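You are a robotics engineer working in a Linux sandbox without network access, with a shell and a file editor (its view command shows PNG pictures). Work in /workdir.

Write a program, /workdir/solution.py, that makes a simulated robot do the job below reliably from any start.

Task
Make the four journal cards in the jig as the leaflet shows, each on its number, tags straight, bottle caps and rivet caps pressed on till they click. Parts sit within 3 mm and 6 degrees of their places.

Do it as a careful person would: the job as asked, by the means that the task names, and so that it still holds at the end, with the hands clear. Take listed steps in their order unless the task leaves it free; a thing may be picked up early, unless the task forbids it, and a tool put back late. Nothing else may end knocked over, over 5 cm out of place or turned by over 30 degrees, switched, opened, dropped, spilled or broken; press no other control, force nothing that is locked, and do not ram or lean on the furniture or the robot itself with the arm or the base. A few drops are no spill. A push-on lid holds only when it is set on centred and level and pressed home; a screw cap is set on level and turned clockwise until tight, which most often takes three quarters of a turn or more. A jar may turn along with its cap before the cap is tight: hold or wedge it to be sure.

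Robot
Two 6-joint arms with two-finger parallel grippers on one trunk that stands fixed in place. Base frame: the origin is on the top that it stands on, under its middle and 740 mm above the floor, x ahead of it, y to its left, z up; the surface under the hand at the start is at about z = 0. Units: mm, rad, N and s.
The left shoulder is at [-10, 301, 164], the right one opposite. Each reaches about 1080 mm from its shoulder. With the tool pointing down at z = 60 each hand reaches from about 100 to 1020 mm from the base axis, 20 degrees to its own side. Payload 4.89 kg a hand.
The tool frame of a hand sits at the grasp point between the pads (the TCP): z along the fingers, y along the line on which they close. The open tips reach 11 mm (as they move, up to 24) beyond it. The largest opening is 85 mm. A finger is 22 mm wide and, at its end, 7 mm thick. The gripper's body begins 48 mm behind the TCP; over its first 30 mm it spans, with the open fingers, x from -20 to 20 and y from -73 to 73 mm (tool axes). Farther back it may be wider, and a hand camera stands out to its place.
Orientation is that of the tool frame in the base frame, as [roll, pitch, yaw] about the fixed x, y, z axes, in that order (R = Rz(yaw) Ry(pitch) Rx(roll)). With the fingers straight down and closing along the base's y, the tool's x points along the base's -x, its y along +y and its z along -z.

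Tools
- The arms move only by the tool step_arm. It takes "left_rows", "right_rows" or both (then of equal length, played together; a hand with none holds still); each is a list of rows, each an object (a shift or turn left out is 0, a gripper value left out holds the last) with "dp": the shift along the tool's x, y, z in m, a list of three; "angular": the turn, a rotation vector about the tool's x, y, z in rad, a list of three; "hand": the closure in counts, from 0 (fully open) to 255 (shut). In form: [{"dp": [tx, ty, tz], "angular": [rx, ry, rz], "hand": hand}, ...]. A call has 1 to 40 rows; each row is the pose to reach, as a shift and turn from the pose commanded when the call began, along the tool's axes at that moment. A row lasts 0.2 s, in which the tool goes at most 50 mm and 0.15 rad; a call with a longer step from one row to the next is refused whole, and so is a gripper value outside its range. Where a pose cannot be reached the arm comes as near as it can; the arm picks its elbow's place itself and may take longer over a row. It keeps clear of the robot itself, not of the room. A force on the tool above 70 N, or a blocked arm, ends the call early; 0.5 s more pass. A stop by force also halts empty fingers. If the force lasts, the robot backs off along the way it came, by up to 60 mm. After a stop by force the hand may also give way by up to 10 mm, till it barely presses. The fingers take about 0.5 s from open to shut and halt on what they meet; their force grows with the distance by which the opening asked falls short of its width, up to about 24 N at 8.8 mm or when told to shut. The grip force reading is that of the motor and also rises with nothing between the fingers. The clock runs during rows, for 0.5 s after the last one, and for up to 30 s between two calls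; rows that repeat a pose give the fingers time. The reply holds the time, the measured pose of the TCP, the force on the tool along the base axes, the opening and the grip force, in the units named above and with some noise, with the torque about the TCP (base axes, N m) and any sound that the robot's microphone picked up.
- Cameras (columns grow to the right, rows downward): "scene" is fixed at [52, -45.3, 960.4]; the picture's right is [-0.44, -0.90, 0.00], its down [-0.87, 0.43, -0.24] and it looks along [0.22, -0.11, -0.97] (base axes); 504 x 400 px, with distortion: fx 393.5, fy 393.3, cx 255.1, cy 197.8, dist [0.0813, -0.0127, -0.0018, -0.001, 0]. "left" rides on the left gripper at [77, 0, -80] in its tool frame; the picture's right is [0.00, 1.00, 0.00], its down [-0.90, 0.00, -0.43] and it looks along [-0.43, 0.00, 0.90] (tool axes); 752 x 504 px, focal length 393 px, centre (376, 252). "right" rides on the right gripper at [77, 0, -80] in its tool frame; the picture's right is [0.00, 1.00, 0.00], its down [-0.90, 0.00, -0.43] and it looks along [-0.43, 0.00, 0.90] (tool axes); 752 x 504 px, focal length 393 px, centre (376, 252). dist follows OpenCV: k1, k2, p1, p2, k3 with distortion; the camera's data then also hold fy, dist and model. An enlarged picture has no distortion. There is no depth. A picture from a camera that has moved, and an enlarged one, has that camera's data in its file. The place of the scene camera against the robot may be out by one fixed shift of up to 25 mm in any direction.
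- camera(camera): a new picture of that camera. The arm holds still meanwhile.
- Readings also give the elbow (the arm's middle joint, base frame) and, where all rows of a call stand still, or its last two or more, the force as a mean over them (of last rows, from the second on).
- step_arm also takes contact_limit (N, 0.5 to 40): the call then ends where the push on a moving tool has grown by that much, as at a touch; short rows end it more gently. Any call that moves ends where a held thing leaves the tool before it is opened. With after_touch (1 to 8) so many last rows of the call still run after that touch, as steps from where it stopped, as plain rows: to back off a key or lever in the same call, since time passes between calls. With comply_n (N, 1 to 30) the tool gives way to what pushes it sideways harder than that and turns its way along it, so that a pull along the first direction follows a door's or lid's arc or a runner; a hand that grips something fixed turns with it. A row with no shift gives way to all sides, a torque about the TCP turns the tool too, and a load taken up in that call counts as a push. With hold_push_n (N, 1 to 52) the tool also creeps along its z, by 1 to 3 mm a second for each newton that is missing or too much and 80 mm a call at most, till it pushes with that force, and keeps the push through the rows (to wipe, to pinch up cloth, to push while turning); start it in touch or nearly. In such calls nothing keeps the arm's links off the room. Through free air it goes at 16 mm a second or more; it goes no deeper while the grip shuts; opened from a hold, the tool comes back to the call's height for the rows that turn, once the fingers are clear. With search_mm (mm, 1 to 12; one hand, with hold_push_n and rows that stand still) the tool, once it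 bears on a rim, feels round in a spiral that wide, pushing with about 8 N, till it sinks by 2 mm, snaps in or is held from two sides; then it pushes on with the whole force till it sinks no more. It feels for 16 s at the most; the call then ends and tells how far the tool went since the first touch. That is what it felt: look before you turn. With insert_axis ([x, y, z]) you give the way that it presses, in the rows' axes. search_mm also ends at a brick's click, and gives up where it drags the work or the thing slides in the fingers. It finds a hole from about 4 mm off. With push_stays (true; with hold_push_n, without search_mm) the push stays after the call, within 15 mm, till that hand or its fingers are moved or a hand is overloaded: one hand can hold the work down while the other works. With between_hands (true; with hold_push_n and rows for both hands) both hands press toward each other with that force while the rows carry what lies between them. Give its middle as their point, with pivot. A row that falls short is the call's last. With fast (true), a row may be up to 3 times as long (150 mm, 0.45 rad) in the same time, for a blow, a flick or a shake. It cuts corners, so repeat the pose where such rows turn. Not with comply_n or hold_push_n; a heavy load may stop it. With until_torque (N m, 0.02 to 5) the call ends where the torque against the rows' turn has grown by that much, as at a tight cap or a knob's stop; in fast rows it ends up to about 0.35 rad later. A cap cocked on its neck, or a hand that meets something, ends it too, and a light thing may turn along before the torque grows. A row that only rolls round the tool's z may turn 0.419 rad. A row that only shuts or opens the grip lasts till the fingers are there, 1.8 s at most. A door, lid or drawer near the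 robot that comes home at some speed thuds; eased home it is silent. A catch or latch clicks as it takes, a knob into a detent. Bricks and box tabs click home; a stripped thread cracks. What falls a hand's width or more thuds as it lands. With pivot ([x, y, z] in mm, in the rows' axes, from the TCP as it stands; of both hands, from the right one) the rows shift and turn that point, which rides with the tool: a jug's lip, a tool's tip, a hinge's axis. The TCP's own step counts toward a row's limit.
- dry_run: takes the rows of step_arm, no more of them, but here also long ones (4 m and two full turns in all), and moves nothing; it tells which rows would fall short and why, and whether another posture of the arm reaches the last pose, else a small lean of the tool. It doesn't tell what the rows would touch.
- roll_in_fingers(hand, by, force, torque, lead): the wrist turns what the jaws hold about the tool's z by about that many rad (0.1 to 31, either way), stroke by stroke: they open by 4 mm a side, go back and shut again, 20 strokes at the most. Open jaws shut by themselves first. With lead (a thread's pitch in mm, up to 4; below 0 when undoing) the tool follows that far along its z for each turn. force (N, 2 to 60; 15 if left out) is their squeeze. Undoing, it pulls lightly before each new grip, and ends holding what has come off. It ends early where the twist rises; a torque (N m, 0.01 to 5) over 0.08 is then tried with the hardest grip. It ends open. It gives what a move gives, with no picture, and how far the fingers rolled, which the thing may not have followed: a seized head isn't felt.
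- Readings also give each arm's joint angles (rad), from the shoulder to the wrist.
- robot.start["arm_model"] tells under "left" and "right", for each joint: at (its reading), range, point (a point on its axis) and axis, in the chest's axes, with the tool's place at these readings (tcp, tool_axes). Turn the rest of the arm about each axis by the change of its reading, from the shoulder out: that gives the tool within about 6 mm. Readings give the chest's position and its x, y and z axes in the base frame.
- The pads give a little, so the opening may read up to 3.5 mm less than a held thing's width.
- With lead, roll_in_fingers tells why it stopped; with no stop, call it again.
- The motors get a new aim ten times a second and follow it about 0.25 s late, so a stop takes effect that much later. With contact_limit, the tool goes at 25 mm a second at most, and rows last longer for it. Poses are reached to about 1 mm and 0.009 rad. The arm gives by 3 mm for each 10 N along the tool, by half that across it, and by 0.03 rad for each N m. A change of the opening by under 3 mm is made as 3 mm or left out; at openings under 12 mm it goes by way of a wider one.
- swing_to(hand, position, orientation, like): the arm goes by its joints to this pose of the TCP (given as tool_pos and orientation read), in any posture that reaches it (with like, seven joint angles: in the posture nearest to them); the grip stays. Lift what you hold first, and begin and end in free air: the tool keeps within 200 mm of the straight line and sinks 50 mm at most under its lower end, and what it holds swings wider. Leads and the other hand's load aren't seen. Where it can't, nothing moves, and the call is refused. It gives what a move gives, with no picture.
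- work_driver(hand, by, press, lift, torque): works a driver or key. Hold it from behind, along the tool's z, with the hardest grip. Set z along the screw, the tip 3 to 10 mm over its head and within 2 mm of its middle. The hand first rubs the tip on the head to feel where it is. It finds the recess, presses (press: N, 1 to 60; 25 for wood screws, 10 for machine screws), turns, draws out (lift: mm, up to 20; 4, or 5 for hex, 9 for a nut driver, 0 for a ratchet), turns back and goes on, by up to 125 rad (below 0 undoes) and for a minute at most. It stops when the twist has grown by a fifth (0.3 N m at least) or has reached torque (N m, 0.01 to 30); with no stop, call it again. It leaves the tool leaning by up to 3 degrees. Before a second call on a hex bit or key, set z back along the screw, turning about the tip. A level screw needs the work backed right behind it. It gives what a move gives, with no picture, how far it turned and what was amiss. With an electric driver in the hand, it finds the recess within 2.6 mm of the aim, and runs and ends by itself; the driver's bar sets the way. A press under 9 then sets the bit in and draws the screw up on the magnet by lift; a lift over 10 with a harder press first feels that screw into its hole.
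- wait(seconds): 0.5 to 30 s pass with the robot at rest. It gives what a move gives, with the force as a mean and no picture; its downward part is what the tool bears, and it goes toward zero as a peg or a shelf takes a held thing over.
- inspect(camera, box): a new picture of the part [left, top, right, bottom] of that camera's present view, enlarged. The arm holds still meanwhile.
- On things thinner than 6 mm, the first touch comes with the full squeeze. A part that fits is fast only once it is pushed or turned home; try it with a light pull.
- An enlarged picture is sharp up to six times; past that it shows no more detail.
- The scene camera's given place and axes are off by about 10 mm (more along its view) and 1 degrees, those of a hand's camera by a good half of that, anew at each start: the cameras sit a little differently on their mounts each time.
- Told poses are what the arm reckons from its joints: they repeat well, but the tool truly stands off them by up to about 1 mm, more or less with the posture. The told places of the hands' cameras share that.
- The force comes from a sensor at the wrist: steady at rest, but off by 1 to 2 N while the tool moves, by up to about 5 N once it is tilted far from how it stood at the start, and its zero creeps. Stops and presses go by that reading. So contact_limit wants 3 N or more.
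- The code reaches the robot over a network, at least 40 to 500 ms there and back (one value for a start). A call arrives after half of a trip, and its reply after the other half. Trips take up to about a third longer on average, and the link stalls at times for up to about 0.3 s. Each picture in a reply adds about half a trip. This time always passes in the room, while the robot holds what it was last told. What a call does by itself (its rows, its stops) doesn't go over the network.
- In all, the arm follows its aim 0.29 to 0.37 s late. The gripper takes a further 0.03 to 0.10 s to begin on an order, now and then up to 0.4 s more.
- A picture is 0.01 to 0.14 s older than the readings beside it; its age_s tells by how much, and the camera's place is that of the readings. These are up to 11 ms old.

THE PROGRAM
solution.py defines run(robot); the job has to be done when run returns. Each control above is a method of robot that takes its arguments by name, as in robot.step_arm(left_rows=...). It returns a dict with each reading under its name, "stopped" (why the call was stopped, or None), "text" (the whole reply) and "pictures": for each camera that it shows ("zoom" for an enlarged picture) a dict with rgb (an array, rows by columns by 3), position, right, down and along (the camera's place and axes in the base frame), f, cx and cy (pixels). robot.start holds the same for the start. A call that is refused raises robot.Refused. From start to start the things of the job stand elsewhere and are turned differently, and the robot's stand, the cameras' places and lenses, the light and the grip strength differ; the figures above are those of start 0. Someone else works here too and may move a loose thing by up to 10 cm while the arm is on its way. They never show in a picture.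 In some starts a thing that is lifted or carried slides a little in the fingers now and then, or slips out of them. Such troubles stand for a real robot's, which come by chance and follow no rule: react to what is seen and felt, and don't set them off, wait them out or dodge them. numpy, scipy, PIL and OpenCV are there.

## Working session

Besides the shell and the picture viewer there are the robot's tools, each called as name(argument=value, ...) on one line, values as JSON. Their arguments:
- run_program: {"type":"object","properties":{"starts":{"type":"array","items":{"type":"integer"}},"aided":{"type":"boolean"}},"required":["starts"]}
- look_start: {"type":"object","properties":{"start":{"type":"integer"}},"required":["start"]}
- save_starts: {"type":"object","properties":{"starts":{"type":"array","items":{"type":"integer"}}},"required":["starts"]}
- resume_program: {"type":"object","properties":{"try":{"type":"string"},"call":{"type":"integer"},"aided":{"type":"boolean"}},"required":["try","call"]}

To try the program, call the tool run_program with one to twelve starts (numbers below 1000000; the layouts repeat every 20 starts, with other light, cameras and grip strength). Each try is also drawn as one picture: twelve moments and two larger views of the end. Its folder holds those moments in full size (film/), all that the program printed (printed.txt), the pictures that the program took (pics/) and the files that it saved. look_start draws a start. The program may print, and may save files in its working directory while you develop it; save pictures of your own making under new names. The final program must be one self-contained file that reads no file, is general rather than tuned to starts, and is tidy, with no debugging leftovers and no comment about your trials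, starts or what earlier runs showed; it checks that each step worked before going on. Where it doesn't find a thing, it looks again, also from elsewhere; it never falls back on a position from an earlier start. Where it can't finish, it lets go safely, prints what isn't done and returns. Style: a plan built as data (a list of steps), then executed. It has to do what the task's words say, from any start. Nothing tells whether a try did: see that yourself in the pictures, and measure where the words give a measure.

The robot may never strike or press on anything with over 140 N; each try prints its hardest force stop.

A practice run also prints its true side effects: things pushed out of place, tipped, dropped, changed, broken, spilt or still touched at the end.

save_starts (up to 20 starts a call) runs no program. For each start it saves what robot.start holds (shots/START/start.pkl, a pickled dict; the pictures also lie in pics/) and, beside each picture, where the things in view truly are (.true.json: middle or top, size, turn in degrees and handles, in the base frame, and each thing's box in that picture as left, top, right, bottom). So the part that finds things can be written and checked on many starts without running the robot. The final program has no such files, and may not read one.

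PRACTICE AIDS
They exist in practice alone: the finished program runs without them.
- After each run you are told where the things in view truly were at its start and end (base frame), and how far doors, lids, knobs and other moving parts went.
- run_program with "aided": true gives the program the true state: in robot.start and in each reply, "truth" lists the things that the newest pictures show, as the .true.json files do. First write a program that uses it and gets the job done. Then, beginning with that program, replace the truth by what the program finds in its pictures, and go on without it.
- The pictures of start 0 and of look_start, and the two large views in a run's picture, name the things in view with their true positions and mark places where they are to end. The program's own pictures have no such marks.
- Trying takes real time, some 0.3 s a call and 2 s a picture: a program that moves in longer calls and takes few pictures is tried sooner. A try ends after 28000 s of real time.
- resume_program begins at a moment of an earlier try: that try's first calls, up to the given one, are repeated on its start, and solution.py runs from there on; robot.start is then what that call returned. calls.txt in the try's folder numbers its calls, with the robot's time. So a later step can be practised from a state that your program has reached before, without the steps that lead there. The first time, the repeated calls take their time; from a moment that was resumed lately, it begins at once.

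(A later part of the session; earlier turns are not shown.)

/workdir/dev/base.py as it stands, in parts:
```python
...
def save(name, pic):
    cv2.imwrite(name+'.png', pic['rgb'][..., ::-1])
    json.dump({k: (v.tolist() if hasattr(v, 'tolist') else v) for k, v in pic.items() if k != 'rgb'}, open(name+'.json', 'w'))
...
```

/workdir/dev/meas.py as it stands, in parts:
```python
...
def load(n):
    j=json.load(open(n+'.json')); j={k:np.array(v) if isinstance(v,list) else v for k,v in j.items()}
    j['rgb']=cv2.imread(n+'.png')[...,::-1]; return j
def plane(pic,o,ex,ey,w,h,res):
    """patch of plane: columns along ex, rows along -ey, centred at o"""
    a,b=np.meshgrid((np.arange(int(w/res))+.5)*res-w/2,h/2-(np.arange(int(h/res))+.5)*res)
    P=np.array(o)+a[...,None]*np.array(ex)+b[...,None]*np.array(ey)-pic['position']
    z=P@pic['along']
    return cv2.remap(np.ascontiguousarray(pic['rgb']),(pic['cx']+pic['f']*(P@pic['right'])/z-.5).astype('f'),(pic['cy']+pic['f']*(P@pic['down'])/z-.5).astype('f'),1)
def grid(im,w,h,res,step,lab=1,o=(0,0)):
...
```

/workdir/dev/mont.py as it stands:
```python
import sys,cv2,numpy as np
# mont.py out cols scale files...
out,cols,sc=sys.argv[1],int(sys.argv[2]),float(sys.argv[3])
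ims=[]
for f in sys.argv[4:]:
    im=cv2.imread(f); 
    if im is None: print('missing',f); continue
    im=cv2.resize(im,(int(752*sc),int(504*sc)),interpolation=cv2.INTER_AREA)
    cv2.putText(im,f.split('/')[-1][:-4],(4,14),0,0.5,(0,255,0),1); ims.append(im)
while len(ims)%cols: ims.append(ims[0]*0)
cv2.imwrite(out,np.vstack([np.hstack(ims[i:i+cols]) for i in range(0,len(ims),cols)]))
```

```bash
cd /workdir; cat runs/007_start0/printed.txt | cut -c1-220; d=runs/007_start0; python3 dev/mont.py tmp/a.png 4 0.65 $d/cal?.png $d/side?.png $d/full.png $d/z6.png
```

```text
stopped stopped in row 15 (left hand): the force on the tool changed by as muc
(385, -210) 255 [384.4, -210.2, 43.8]
stopped stopped in row 23 (left hand): the force on the tool changed by as muc
(337, -110) 255 [337.8, -110.0, 36.0]
stopped stopped in row 15 (left hand): the force on the tool changed by as muc
(297, 20) 255 [296.8, 20.1, 43.8]
stopped stopped in row 26 (left hand): the force on the tool changed by as muc
(400, 100) 255 [400.6, 99.9, 33.0]
stopped stopped in row 27 (left hand): the force on the tool changed by as muc
(284, -370) 255 [282.8, -370.1, 32.9]
[ 333.47309533 -151.77506745  190.        ] [ 334.7 -151.7  189.3] [-3.14, -0.002, 2.239]
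[ 329.96896686 -163.10296217  190.        ] [ 330.8 -162.5  189.8] [3.14, -0.003, -2.843]
[ 339.25725938 -170.47369736  190.        ] [ 340.2 -170.2  189.8] [3.137, -0.002, -1.642]
[ 309.54111155 -121.61698143  300.        ] [ 310.7 -121.2  299.2] [-3.138, -0.002, 2.243]
[ 345.3008841  -150.93630165  190.        ] [ 346.2 -150.6  190.1] [-3.142, 0.0, 1.037]
[ 350.36853758 -161.65632979  190.        ] [ 351.2 -161.3  189.8] [-3.138, 0.0, -0.157]
[ 315.22944422 -119.19150929   90.        ] [ 316.1 -118.8   89.7] [-3.141, 0.0, 2.241]
[ 324.5 -100.    90. ] [325.8 -99.9  89.5] [-3.14, 0.0, 3.136]
```

View /workdir/tmp/a.png

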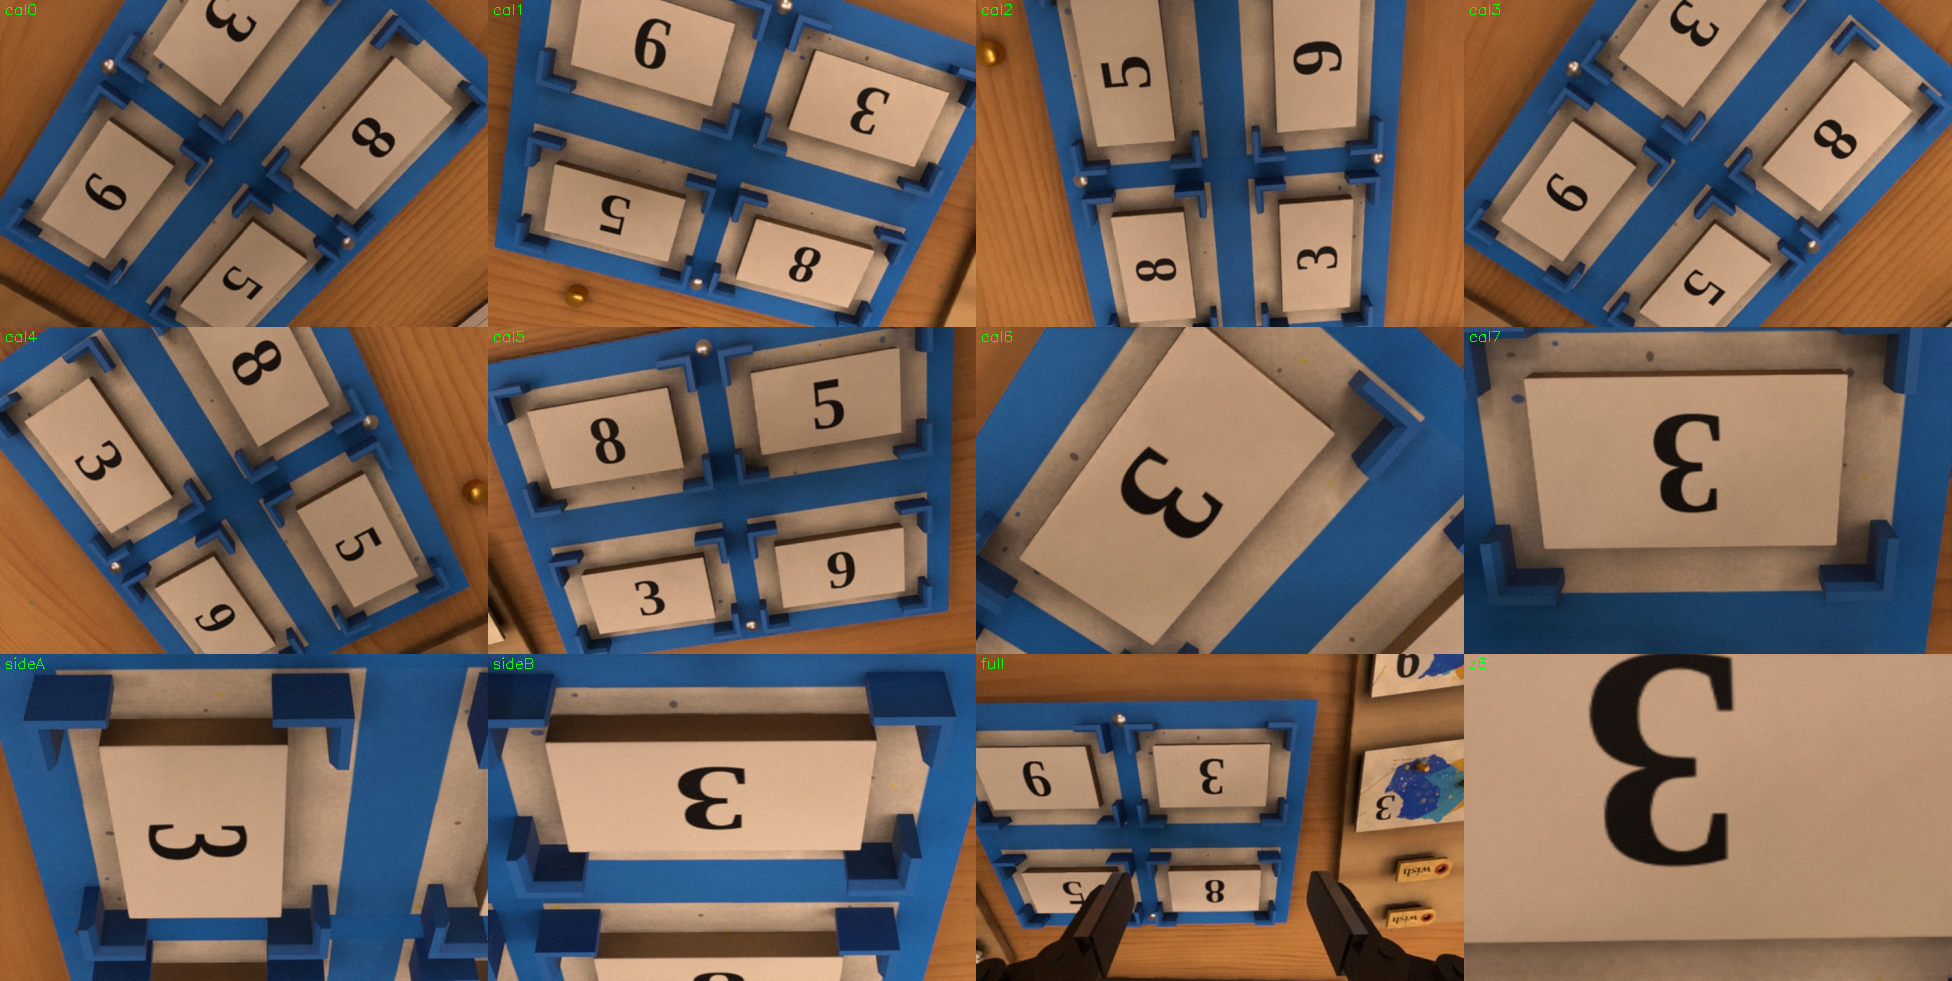

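```bash
cd /workdir; cat > dev/cal1.py <<'EOF'
import sys; sys.path.insert(0,'dev')
from meas import *
from scipy.spatial.transform import Rotation as Rot
from scipy import optimize, ndimage
d='runs/007_start0/'
names=['cal%d'%i for i in range(8)]+['sideA','sideB','full','z6']
pics=[load(d+n) for n in names]
guess={'3':(291,-98),'9':(291,-210),'8':(384,-98),'5':(384,-210)}
def proj(p,P,x=np.zeros(7)):
    C=np.array([p['right'],p['down'],p['along']]).T; U,_,V=np.linalg.svd(C); C=U@V
    c=p['position']+C@x[:3]; C=C@Rot.from_rotvec(x[3:6]).as_matrix()
    q=C.T@(P-c); return np.array([p['cx'],p['cy']])+p['f']*(1+x[6])*q[:2]/q[2]
obs=[]
for n,p in zip(names,pics):
    for k,g in guess.items():
        res=0.1
        im=plane(p,[*g,20],[0,-1,0],[1,0,0],50,50,res).astype(float).sum(-1)
        bg=np.percentile(im,70); m=(im<0.45*bg)&(im>0)
        lab,nl=ndimage.label(m)
        best=None
        for i in range(1,nl+1):
            mm=lab==i; a=mm.sum()*res*res
            if 60<a<200:
                c=np.array(ndimage.center_of_mass(mm)); 
                if np.hypot(*(c-250))<100: best=mm
        if best is None: continue
        big=ndimage.binary_dilation(best,iterations=12)
        if (im[big]==0).any(): continue
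        ring=big&~ndimage.binary_dilation(best,iterations=8)
        yy,xx=np.mgrid[:500,:500]
        co=np.linalg.lstsq(np.c_[xx[ring],yy[ring],np.ones(ring.sum())],im[ring],rcond=None)[0]
        w=np.clip((0.8-im/(co[0]*xx+co[1]*yy+co[2]))/0.5,0,1)*big
        c=np.array(ndimage.center_of_mass(w))+.5
        P=np.array([g[0]+25-c[0]*res,g[1]+25-c[1]*res,20])
        obs.append((n,p,k,proj(p,P))); print(n,k,P.round(2),round(w.sum()*res*res,1))
keys=list(guess)
def fit(use,freez,freef):
    def res(x):
        cam=x[:7].copy()
        r=[]
        for n,p,k,uv in obs:
            if n not in use: continue
            P=np.r_[x[8+2*keys.index(k):10+2*keys.index(k)],x[7]]
            r+=list((proj(p,P,cam)-uv)*np.linalg.norm(P-p['position'])/p['f'])
        return np.r_[r,(x[7]-20)*(0.001 if freez else 100),x[6]*(0.01 if freef else 1e5)]
    x0=np.r_[np.zeros(7),20,np.ravel(list(guess.values()))]
    s=optimize.least_squares(res,x0,x_scale='jac'); x=s.x
    print('rms',np.sqrt(np.mean(s.fun**2)).round(3),'cam',x[:3].round(2),np.degrees(x[3:6]).round(3),'f',x[6].round(4),'z',x[7].round(2),x[8:].round(2))
    return s
for use in (names[:8],names[:10],names[:3],names[3:6],names):
    for fz,ff in ((0,0),(1,0),(0,1)): s=fit(use,fz,ff)
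    print()
s=fit(names[:10],0,0); np.save('tmp/cal007.npy',s.x)
print(s.fun.round(2))
EOF
python3 dev/cal1.py
```

```text
cal0 9 [ 293.55 -218.34   20.  ] 165.9
cal0 5 [ 382.6  -217.91   20.  ] 124.2
cal1 9 [ 295.66 -214.36   20.  ] 168.8
cal1 8 [ 383.87 -106.49   20.  ] 177.3
cal1 5 [ 384.87 -214.11   20.  ] 126.9
cal2 3 [ 291.74 -105.15   20.  ] 126.3
cal2 9 [ 292.95 -210.92   20.  ] 166.8
cal2 8 [ 381.32 -102.95   20.  ] 177.4
cal2 5 [ 381.9  -210.53   20.  ] 130.6
cal3 9 [ 293.02 -219.33   20.  ] 168.3
cal3 5 [ 382.79 -218.91   20.  ] 126.4
cal4 9 [ 289.57 -217.56   20.  ] 160.5
cal4 5 [ 378.64 -217.     20.  ] 126.0
cal5 3 [ 287.06 -107.09   20.  ] 126.8
cal5 9 [ 288.68 -213.19   20.  ] 161.2
cal5 5 [ 377.48 -212.82   20.  ] 129.9
cal7 3 [ 293.39 -106.59   20.  ] 138.1
sideA 3 [ 289.64 -106.73   20.  ] 136.4
sideB 3 [ 290.29 -106.36   20.  ] 135.9
full 3 [ 293.39 -106.78   20.  ] 122.6
full 9 [ 294.97 -211.76   20.  ] 157.9
full 8 [ 381.63 -104.97   20.  ] 160.4
rms 0.088 cam [ -0.49  -1.95 -10.3 ] [0.118 0.225 0.436] f 0.0 z 20.0 [ 289.32 -106.56  290.03 -216.15  381.81 -105.21  381.94 -216.33]
rms 0.075 cam [ -0.22  14.56 -46.23] [0.08  0.182 0.359] f -0.0 z 58.69 [ 289.14 -106.4   289.98 -216.34  382.   -104.87  382.21 -216.42]
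rms 0.088 cam [ -0.49  -1.95 -10.31] [0.118 0.225 0.436] f 0.0001 z 20.0 [ 289.32 -106.56  290.03 -216.15  381.81 -105.21  381.94 -216.33]

rms 0.112 cam [-0.79 -2.22 -9.04] [0.089 0.301 0.274] f -0.0 z 20.0 [ 289.34 -106.8   290.44 -216.07  381.46 -105.35  381.95 -215.95]
rms 0.084 cam [ -0.35   0.35 -16.2 ] [0.079 0.214 0.293] f 0.0 z 25.67 [ 289.08 -106.54  290.03 -216.43  381.8  -104.94  382.2  -216.39]
rms 0.109 cam [-0.83 -2.31 -7.86] [0.072 0.312 0.276] f -0.0055 z 20.0 [ 289.3  -106.78  290.38 -216.12  381.5  -105.28  382.   -216.01]

rms 0.021 cam [-29.79   0.11  14.25] [  0.088   8.792 -17.715] f 0.0 z 20.0 [ 279.29 -130.54  314.38 -224.73  358.65 -100.11  393.7  -195.93]
rms 0.017 cam [-47.76  26.09 -27.91] [  0.147  13.986 -28.629] f 0.0 z 60.38 [ 271.87 -143.41  327.97 -231.35  345.8   -95.32  402.15 -184.92]
rms 0.017 cam [-27.72  -0.98  17.64] [  0.077   8.278 -16.649] f 0.0059 z 20.0 [ 281.21 -129.9   313.65 -222.89  359.52 -101.72  391.93 -196.26]

rms 0.017 cam [-1.59 -2.33 -9.55] [ 0.084  0.512 -0.365] f 0.0 z 20.0 [   288.89   -107.38    291.24   -216.6   -4578.18 -25265.82    382.84
   -215.39]
rms 0.016 cam [ -1.44   5.24 -24.98] [ 0.119  0.463 -0.242] f 0.0 z 37.1 [  288.98  -107.24   291.06  -216.45 12362.86   521.14   382.66  -215.46]
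rms 0.005 cam [-1.57 -2.3  -9.7 ] [ 0.126  0.498 -0.273] f 0.0081 z 20.0 [  289.4   -107.74   291.55  -216.08 11042.63 -1719.07   382.44  -215.06]

rms 0.112 cam [-0.78 -2.27 -8.87] [0.081 0.298 0.296] f -0.0 z 20.0 [ 289.34 -106.81  290.46 -216.04  381.49 -105.31  381.91 -215.94]
rms 0.111 cam [-0.69 -1.95 -9.65] [0.08  0.281 0.304] f -0.0 z 20.71 [ 289.32 -106.77  290.42 -216.07  381.54 -105.28  381.92 -215.98]
rms 0.105 cam [-0.77 -2.4  -8.1 ] [0.053 0.298 0.311] f -0.0047 z 20.0 [ 289.29 -106.77  290.35 -216.1   381.56 -105.26  381.97 -216.05]

rms 0.112 cam [-0.79 -2.22 -9.04] [0.089 0.301 0.274] f -0.0 z 20.0 [ 289.34 -106.8   290.44 -216.07  381.46 -105.35  381.95 -215.95]
[ 0.17  0.03  0.17 -0.03  0.08  0.12  0.01  0.03  0.09  0.09  0.03  0.19
 -0.08 -0.15  0.02 -0.03 -0.1  -0.15 -0.07 -0.09 -0.03 -0.12 -0.17  0.1
 -0.19  0.07 -0.09  0.15  0.07  0.05  0.14 -0.03 -0.13  0.01  0.24 -0.02
 -0.16 -0.21  0.   -0.  ]
```

```bash
cd /workdir; sed -i "s/^guess=.*/guess={'3':(290,-106),'9':(290,-216),'8':(382,-105),'5':(382,-216)}/; s/iterations=12/iterations=10/; s/iterations=8/iterations=7/; s/60<a<200/60<a<240/" dev/cal1.py; cat >> dev/cal1.py <<'EOF'
def fix(p,x):
    p=dict(p); C=np.array([p['right'],p['down'],p['along']]).T
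    p['position']=p['position']+C@x[:3]; C=C@Rot.from_rotvec(x[3:6]).as_matrix()
    p['right'],p['down'],p['along']=C.T; return p
x=s.x
o=[]
for n,z in (('cal5',20),('cal1',12)):
    p=fix(pics[names.index(n)],x)
    o.append(grid(plane(p,[335,-160,z],[0,-1,0],[1,0,0],260,210,0.27),260,210,0.27,10,2))
cv2.imwrite('tmp/a.png',np.hstack(o)[...,::-1])
o=[]
p=fix(pics[names.index('cal7')],x)
o.append(grid(plane(p,[290,-105,20],[0,-1,0],[1,0,0],110,76,0.115),110,76,0.115,5,2))
o.append(grid(plane(p,[290,-105,26],[0,-1,0],[1,0,0],110,76,0.115),110,76,0.115,5,2))
p=fix(pics[names.index('sideB')],x)
o.append(grid(plane(p,[290,-105,26],[0,-1,0],[1,0,0],110,76,0.115),110,76,0.115,5,2))
p=fix(pics[names.index('sideA')],x)
o.append(grid(plane(p,[290,-105,26],[0,-1,0],[1,0,0],110,76,0.115),110,76,0.115,5,2))
im=np.vstack([np.hstack(o[:2]),np.hstack(o[2:])]); im=(255*(im/255.)**0.6).astype('uint8')
cv2.imwrite('tmp/b.png',im[...,::-1])
EOF
python3 dev/cal1.py | grep -v "^cal\|^side\|^full"
```

```text
rms 0.098 cam [-0.62 -1.89 -9.9 ] [0.13  0.26  0.339] f -0.0 z 20.0 [ 289.3  -106.72  290.22 -216.17  381.75 -105.16  381.99 -216.17]
rms 0.079 cam [ -0.39  18.43 -53.38] [0.112 0.22  0.299] f -0.0 z 67.4 [ 289.2  -106.53  290.2  -216.23  381.88 -104.92  382.19 -216.2 ]
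rms 0.098 cam [-0.61 -1.93 -9.57] [0.122 0.259 0.346] f -0.0015 z 20.0 [ 289.29 -106.7   290.19 -216.18  381.77 -105.15  382.   -216.19]

rms 0.119 cam [-0.73 -2.02 -9.03] [0.123 0.288 0.288] f -0.0 z 20.0 [ 289.37 -106.85  290.43 -216.05  381.58 -105.29  381.93 -215.96]
rms 0.095 cam [-5.500e-01  1.000e-02 -1.469e+01] [0.102 0.253 0.28 ] f -0.0 z 24.63 [ 289.15 -106.64  290.17 -216.34  381.79 -105.    382.14 -216.25]
rms 0.116 cam [-0.73 -2.14 -7.97] [0.098 0.288 0.294] f -0.005 z 20.0 [ 289.33 -106.8   290.36 -216.1   381.63 -105.22  381.97 -216.03]

rms 0.03 cam [-33.29   1.02  18.07] [  0.084   9.962 -19.962] f 0.0 z 20.0 [ 278.75 -133.57  317.54 -225.    355.76 -100.13  394.51 -193.16]
rms 0.02 cam [-60.97  45.81 -56.33] [  0.185  17.744 -36.416] f 0.0 z 85.23 [ 267.33 -153.67  338.69 -235.19  335.75  -92.79  407.56 -175.99]
rms 0.029 cam [-34.32   1.34  17.86] [  0.084  10.257 -20.581] f 0.0042 z 20.0 [ 278.6  -134.38  318.37 -225.12  355.   -100.12  394.76 -192.44]

rms 0.024 cam [-1.63 -2.21 -9.46] [ 0.101  0.529 -0.47 ] f 0.0 z 20.0 [ 288.75 -107.44  291.35 -216.68  381.01 -104.46  382.91 -215.29]
rms 0.023 cam [ -1.44   5.65 -25.54] [ 0.132  0.477 -0.368] f 0.0 z 37.84 [ 288.8  -107.32  291.2  -216.56  381.07 -104.53  382.75 -215.36]
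rms 0.023 cam [-1.63 -2.19 -9.42] [ 0.118  0.53  -0.471] f 0.0026 z 20.0 [ 288.88 -107.59  291.49 -216.53  380.91 -104.6   382.8  -215.15]

rms 0.119 cam [-0.74 -2.09 -8.88] [0.111 0.288 0.306] f -0.0 z 20.0 [ 289.38 -106.85  290.45 -216.04  381.58 -105.31  381.89 -215.94]
rms 0.116 cam [ -0.65  -1.59 -10.17] [0.107 0.272 0.311] f -0.0 z 21.17 [ 289.35 -106.8   290.4  -216.09  381.63 -105.27  381.92 -216.  ]
rms 0.113 cam [-0.69 -2.23 -8.14] [0.081 0.278 0.321] f -0.0044 z 20.0 [ 289.34 -106.79  290.36 -216.08  381.66 -105.24  381.94 -216.05]

rms 0.119 cam [-0.73 -2.02 -9.03] [0.123 0.288 0.288] f -0.0 z 20.0 [ 289.37 -106.85  290.43 -216.05  381.58 -105.29  381.93 -215.96]
[ 0.17 -0.01  0.12  0.03  0.17 -0.06  0.1   0.13  0.08  0.08  0.05  0.12
  0.09  0.05  0.01  0.13 -0.1  -0.19 -0.07  0.02 -0.09 -0.2  -0.04 -0.06
 -0.03 -0.04 -0.01 -0.09 -0.21  0.07 -0.18  0.08 -0.14  0.12 -0.21  0.04
 -0.05  0.11  0.07  0.03  0.12 -0.    0.13 -0.07  0.12  0.13 -0.19 -0.07
  0.28 -0.06 -0.2  -0.27  0.   -0.  ]
```

View /workdir/tmp/a.png

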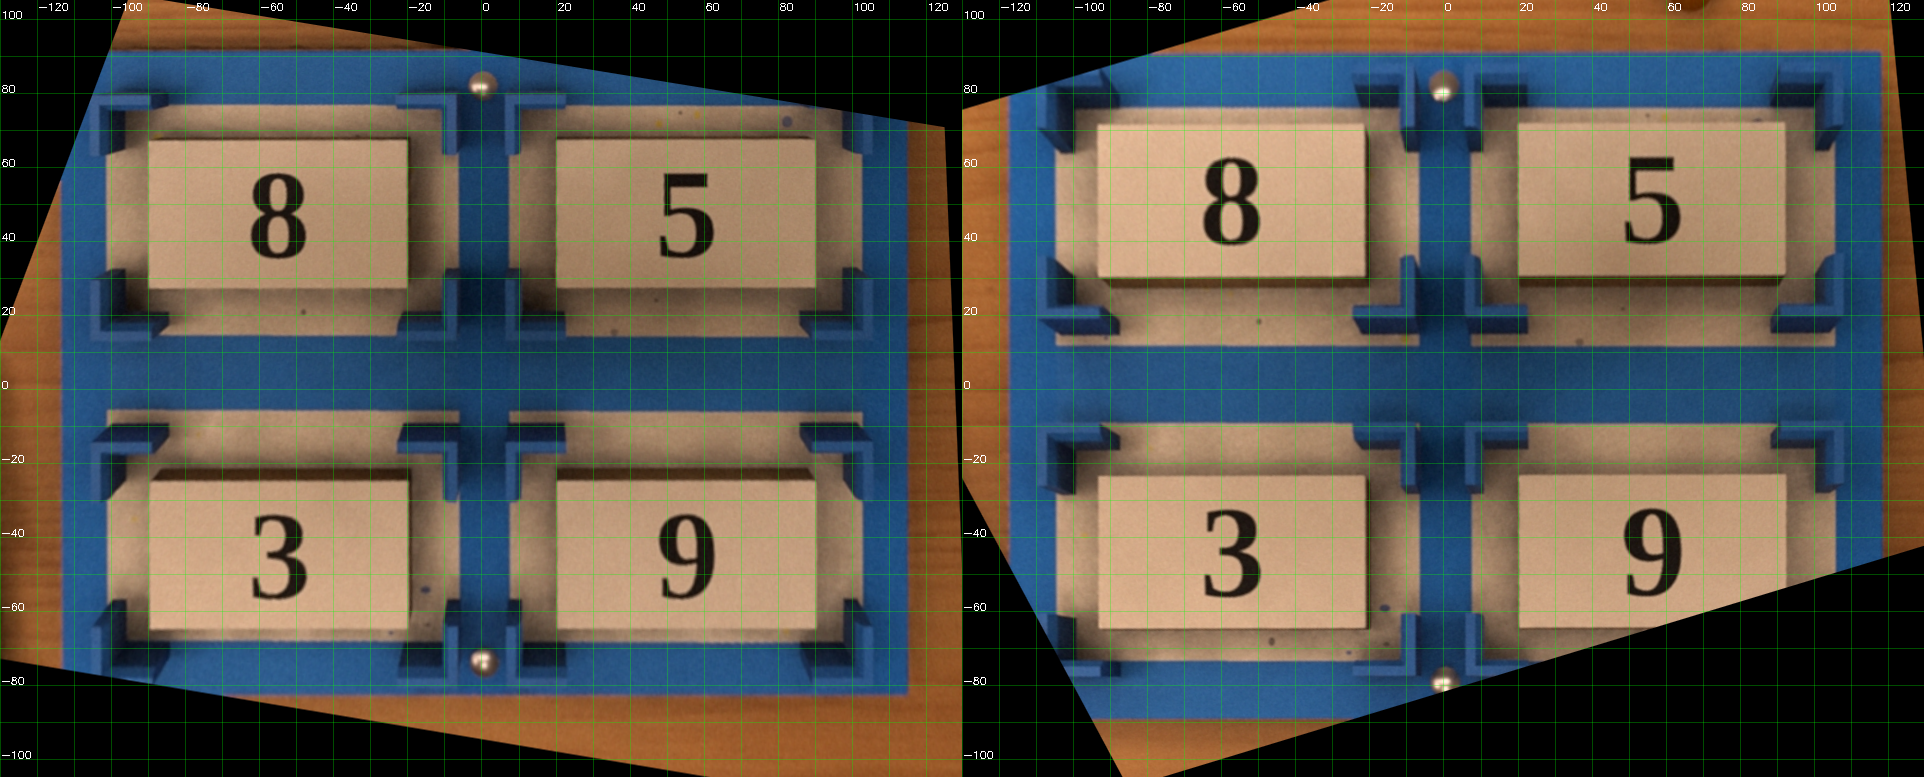

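View /workdir/tmp/b.png

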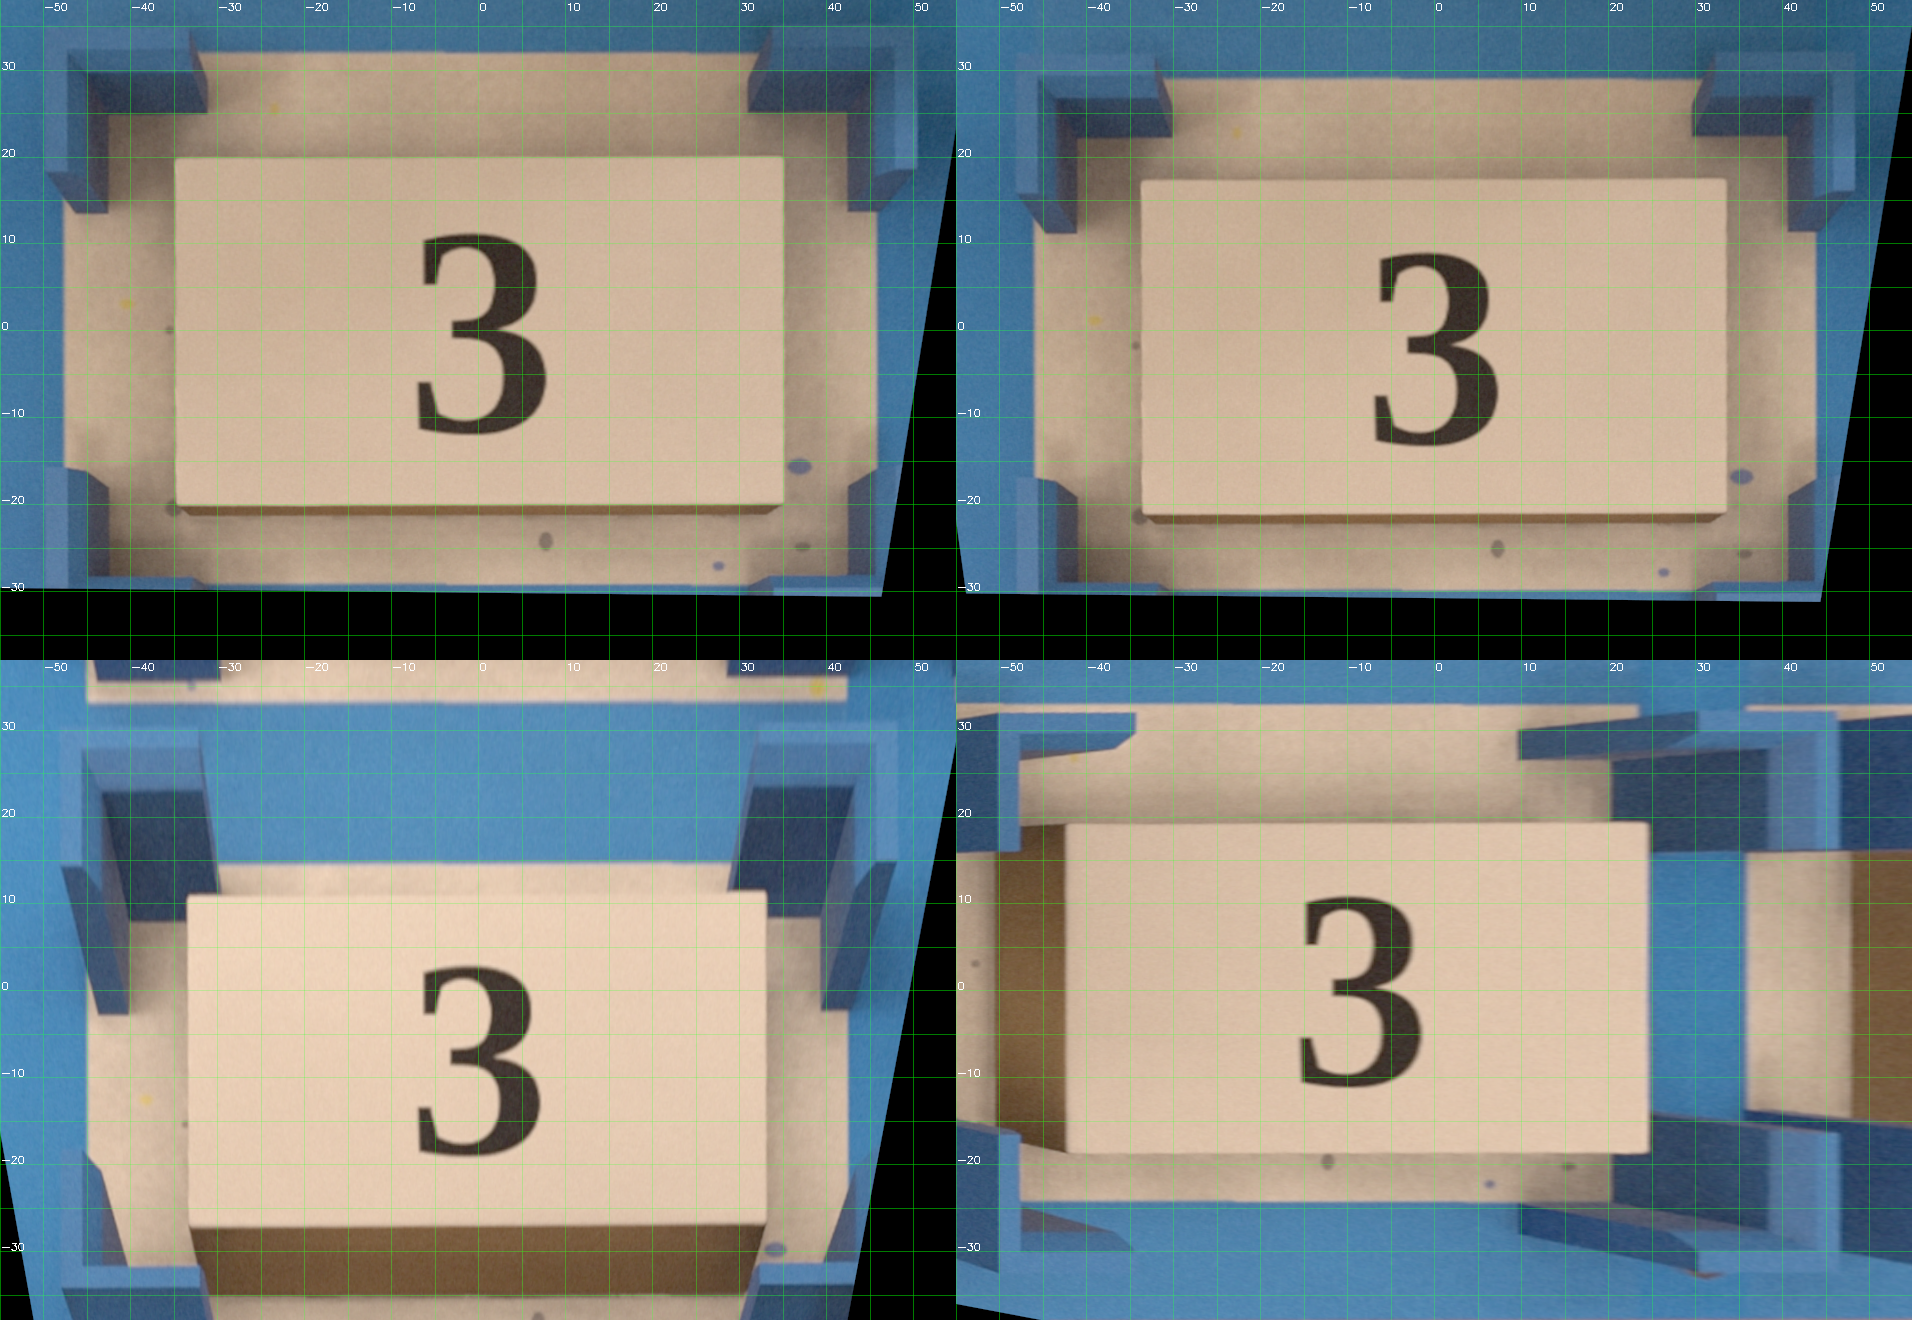

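```bash
cd /workdir; cat >> dev/meas.py <<'EOF'
from scipy.spatial.transform import Rotation as Rot
def fix(p,x):
    p=dict(p); C=np.array([p['right'],p['down'],p['along']]).T
    p['position']=p['position']+C@x[:3]; C=C@Rot.from_rotvec(x[3:6]).as_matrix()
    p['right'],p['down'],p['along']=C.T; return p
EOF
python3 -c "
import sys; sys.path.insert(0,'dev')
from meas import *
x=np.load('tmp/cal007.npy'); d='runs/005_start0/'
a=np.radians(-83); ex=np.array([np.cos(a),np.sin(a),0]); ey=np.array([-np.sin(a),np.cos(a),0])
o=[]
for n,c in (('card_top',(297,35)),('card_top9',(211,25))):
    p=fix(load(d+n),x); o.append(grid(plane(p,[*c,20],ex,ey,96,64,0.1),96,64,0.1,2,5))
r1=np.hstack(o); o=[]
p=fix(load(d+'tag_top'),x); o.append(grid(plane(p,[363,54,20],ex,ey,48,32,0.075),48,32,0.075,1,5))
p=fix(load(d+'tag_side1'),x); o.append(grid(plane(p,np.array([297,35,20])-20*ex,ex,[0,0,1],24,16,0.0375),24,16,0.0375,1,2) if 0 else grid(plane(p,np.array([297,35,25])-21*ex,ex,[0,0,1],24,16,0.0375),24,16,0.0375,1,2))
p=fix(load(d+'rivet_side1'),x); o.append(grid(plane(p,[450,-227,5],[1,0,0],[0,0,1],24,16,0.0375),24,16,0.0375,1,2))
r2=np.hstack(o); o=[]
p=fix(load(d+'cap_side1'),x); o.append(grid(plane(p,[452,-403,19],[1,0,0],[0,0,1],48,32,0.075),48,32,0.075,1,5))
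p=fix(load(d+'daisy_side1'),x); o.append(grid(plane(p,[452,-337,20],[1,0,0],[0,1,0],48,32,0.075),48,32,0.075,1,5))
p=fix(load(d+'rivet_top'),x); o.append(grid(plane(p,[450,-227,8],[1,0,0],[0,1,0],24,16,0.0375),24,16,0.0375,1,2))
im=np.vstack([r1,r2,np.hstack(o)]); im=(255*(im/255.)**0.7).astype('uint8')
cv2.imwrite('tmp/a.png',im[...,::-1])
"
```

```text
(no output)
```

View /workdir/tmp/a.png

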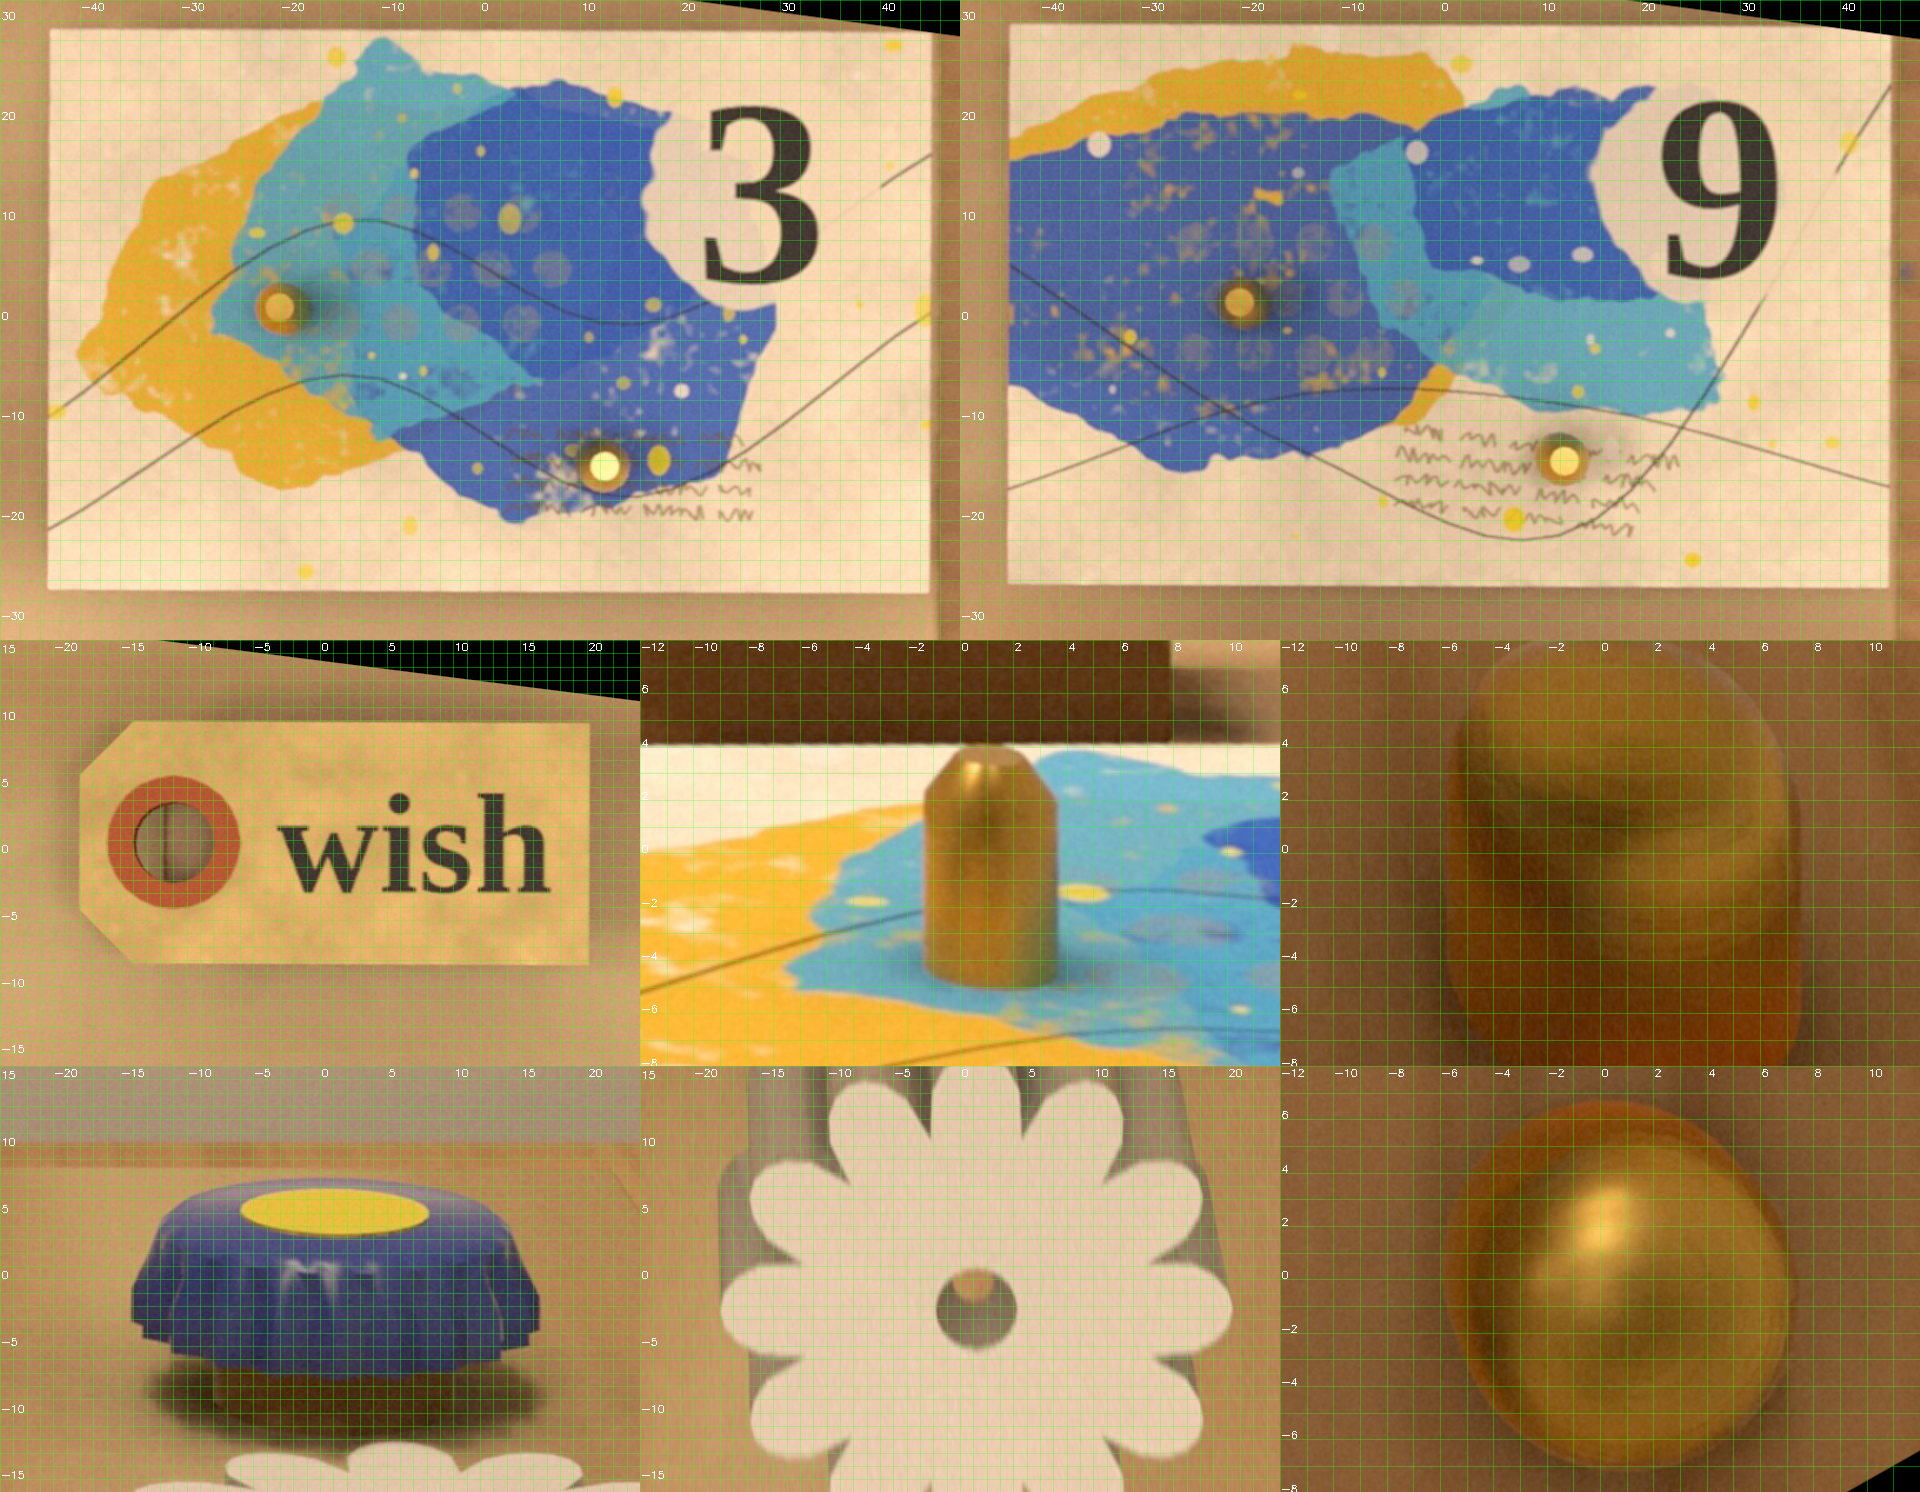

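```bash
cd /workdir; python3 -c "
import sys; sys.path.insert(0,'dev')
from meas import *
from scipy import ndimage
x=np.load('tmp/cal007.npy'); d='runs/005_start0/'
a=np.radians(-83.25); ex=np.array([np.cos(a),np.sin(a),0]); ey=np.array([-np.sin(a),np.cos(a),0])
T={}
for n,c,k in (('card_top',(297,35),3),('card_top9',(211,25),9),('card_top8',(284,146),8),('card_top5',(198,136),5)):
    p=fix(load(d+n),x); res=0.05
    im=plane(p,[*c,20],ex,ey,100,70,res).astype(float)
    r=im[...,0]+im[...,2]
    def edge(prof,lo,hi):
        g=np.abs(ndimage.gaussian_filter1d(prof,2,order=1)); i=lo+np.argmax(g[lo:hi]); w=g[i-4:i+5]; return (np.arange(i-4,i+5)@w/w.sum()+.5)*res
    px=np.median(r[300:1100],0); py=np.median(r[:,400:1600],1)
    x0,x1=edge(px,80,180)-50,edge(px,1850,1950)-50; y1,y0=35-edge(py,100,160),35-edge(py,1200,1280)
    o=np.array([*c,20.])+ex*(x0+x1)/2+ey*(y0+y1)/2
    out=[]
    for g in ((-20,0),(11,-15)):
        im=plane(p,o+ex*g[0]+ey*g[1]+[0,0,8],ex,ey,5,5,0.02).astype(float)[...,:2].sum(-1)
        m=im>0.82*np.median(im[100:150,100:150]); l,_=ndimage.label(m); m=l==l[125,125]
        cm=np.array(ndimage.center_of_mass(m))+.5; out.append((round(g[0]+cm[1]*.02-2.5,2),round(g[1]+2.5-cm[0]*.02,2),round(np.sqrt(m.sum()/np.pi)*.02,2)))
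    im=plane(p,o+ex*27+ey*12,ex,ey,20,24,0.05).astype(float).max(-1); m=im<60; l,nl=ndimage.label(m); m=l==1+np.argmax(ndimage.sum(m,l,range(1,nl+1)))
    ys,xs=np.nonzero(m); print(k,round(x1-x0,2),round(y1-y0,2),out,'digit',17+xs.min()*.05,17+xs.max()*.05,24-ys.max()*.05,24-ys.min()*.05)
p=fix(load('runs/007_start0/cal5'),x)
for k,c in {3:(290,-105.3),9:(290,-215.3),8:(382,-105.3),5:(382,-215.3)}.items():
    im=plane(p,[*c,20],[0,-1,0],[1,0,0],30,30,0.1).astype(float).max(-1); m=im<0.55*np.median(im); ys,xs=np.nonzero(m)
    print(k,xs.min()*.1-15,xs.max()*.1-15,15-ys.max()*.1,15-ys.min()*.1)
    t=cv2.resize(m[ys.min():ys.max()+1,xs.min():xs.max()+1].astype('f'),(8,12),interpolation=cv2.INTER_AREA)
    print(' '.join(''.join('#' if v>.5 else '+' if v>.2 else '.' for v in r) for r in t))
p=load('runs/004_start0/daisy_top'); res=0.05
im=plane(p,[316,-337,20],[0,-1,0],[1,0,0],60,60,res).astype(float); m=(im[...,2]<0.25*im[...,1])&(im[...,1]>90); m=ndimage.binary_opening(m,iterations=2)
mf=ndimage.binary_fill_holes(m); c=np.array(ndimage.center_of_mass(mf))
cs=max(cv2.findContours(mf.astype('uint8'),0,1)[0],key=len)[:,0]-c[::-1]
r=np.hypot(*cs.T); th=np.arctan2(cs[:,1],cs[:,0]); ph=np.angle((r*np.exp(12j*th)).sum()-r.mean()*np.exp(12j*th).sum())/12
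t=np.abs((th-ph+np.pi/12)%(np.pi/6)-np.pi/12); s=19/np.median(r[t<0.01]); X,Y=r*s*np.cos(t),r*s*np.sin(t)
print('phase',np.degrees(ph),'scale',s/res,'hole r',np.sqrt((mf&~m).sum()/np.pi)*s)
for a in np.arange(12.5,19.1,0.5): print(a,np.median(Y[abs(X-a)<0.08]).round(2),end='; ')
"
```

```text
3 88.19 56.13 [(np.float64(-20.14), np.float64(0.01), np.float64(1.33)), (np.float64(11.03), np.float64(-15.06), np.float64(1.33))] digit 21.7 32.55 3.0 20.45
9 88.03 56.1 [(np.float64(-20.14), np.float64(0.01), np.float64(1.31)), (np.float64(10.96), np.float64(-15.04), np.float64(1.32))] digit 21.3 32.45 3.0 20.45
8 88.29 56.15 [(np.float64(-20.14), np.float64(-0.02), np.float64(1.34)), (np.float64(11.03), np.float64(-15.08), np.float64(1.32))] digit 21.6 32.6 3.0 20.5
5 88.28 56.17 [(np.float64(-20.13), np.float64(0.02), np.float64(1.3)), (np.float64(11.03), np.float64(-15.05), np.float64(1.33))] digit 21.8 32.5 3.0 20.35
3 -6.9 7.300000000000001 -11.700000000000003 10.899999999999999
+#####+. #+..###. #....##+ ....+##+ ....###. ..####.. ...+###. .....### .....### #....### #...+##+ ######+.
9 -7.3 7.400000000000002 -11.600000000000001 11.1
.+####.. +##..##. ###..### ###..### ###..### ###..### .####### .....### .....### ++...##+ ++..+##. +####+..
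8 -7.3999999999999995 7.100000000000001 -11.700000000000003 11.1
.+####+. +##..##+ ###..### ###..### +##..##+ .+####+. +##..##. ###..### ##+..+## ##+..### ###..### .#####+.
5 -7.0 7.300000000000001 -11.5 11.1
+######. +######. +#...... ++...... +#...... +######. .....### .....### .....### #....### #...+##+ ######+.
phase -0.09107241875300956 scale 1.0648509365687708 hole r 3.0254397280468255
12.5 nan; 13.0 3.36; 13.5 3.31; 14.0 3.27; 14.5 3.25; 15.0 3.24; 15.5 3.21; 16.0 3.19; 16.5 2.97; 17.0 2.73; 17.5 2.46; 18.0 2.04; 18.5 1.45; 19.0 0.24; 
numpy/_core/fromnumeric.py:3860: RuntimeWarning: Mean of empty slice.
  return _methods._mean(a, axis=axis, dtype=dtype,
numpy/_core/_methods.py:144: RuntimeWarning: invalid value encountered in scalar divide
  ret = ret.dtype.type(ret / rcount)
```

save_starts(starts=[20,21,22,23,24,25,26,27,28,29,30,31,32,33,34,35,36,37,38,39])

```text
shots/20: start.pkl, pics/000_scene.true.json, pics/000_right.true.json, pics/000_left.true.json
shots/21: start.pkl, pics/000_scene.true.json, pics/000_right.true.json, pics/000_left.true.json
shots/22: start.pkl, pics/000_scene.true.json, pics/000_right.true.json, pics/000_left.true.json
shots/23: start.pkl, pics/000_scene.true.json, pics/000_right.true.json, pics/000_left.true.json
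shots/24: start.pkl, pics/000_scene.true.json, pics/000_right.true.json, pics/000_left.true.json
shots/25: start.pkl, pics/000_scene.true.json, pics/000_right.true.json, pics/000_left.true.json
shots/26: start.pkl, pics/000_scene.true.json, pics/000_right.true.json, pics/000_left.true.json
shots/27: start.pkl, pics/000_scene.true.json, pics/000_right.true.json, pics/000_left.true.json
shots/28: start.pkl, pics/000_scene.true.json, pics/000_right.true.json, pics/000_left.true.json
shots/29: start.pkl, pics/000_scene.true.json, pics/000_right.true.json, pics/000_left.true.json
shots/30: start.pkl, pics/000_scene.true.json, pics/000_right.true.json, pics/000_left.true.json
shots/31: start.pkl, pics/000_scene.true.json, pics/000_right.true.json, pics/000_left.true.json
shots/32: start.pkl, pics/000_scene.true.json, pics/000_right.true.json, pics/000_left.true.json
shots/33: start.pkl, pics/000_scene.true.json, pics/000_right.true.json, pics/000_left.true.json
shots/34: start.pkl, pics/000_scene.true.json, pics/000_right.true.json, pics/000_left.true.json
shots/35: start.pkl, pics/000_scene.true.json, pics/000_right.true.json, pics/000_left.true.json
shots/36: start.pkl, pics/000_scene.true.json, pics/000_right.true.json, pics/000_left.true.json
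shots/37: start.pkl, pics/000_scene.true.json, pics/000_right.true.json, pics/000_left.true.json
shots/38: start.pkl, pics/000_scene.true.json, pics/000_right.true.json, pics/000_left.true.json
shots/39: start.pkl, pics/000_scene.true.json, pics/000_right.true.json, pics/000_left.true.json
```

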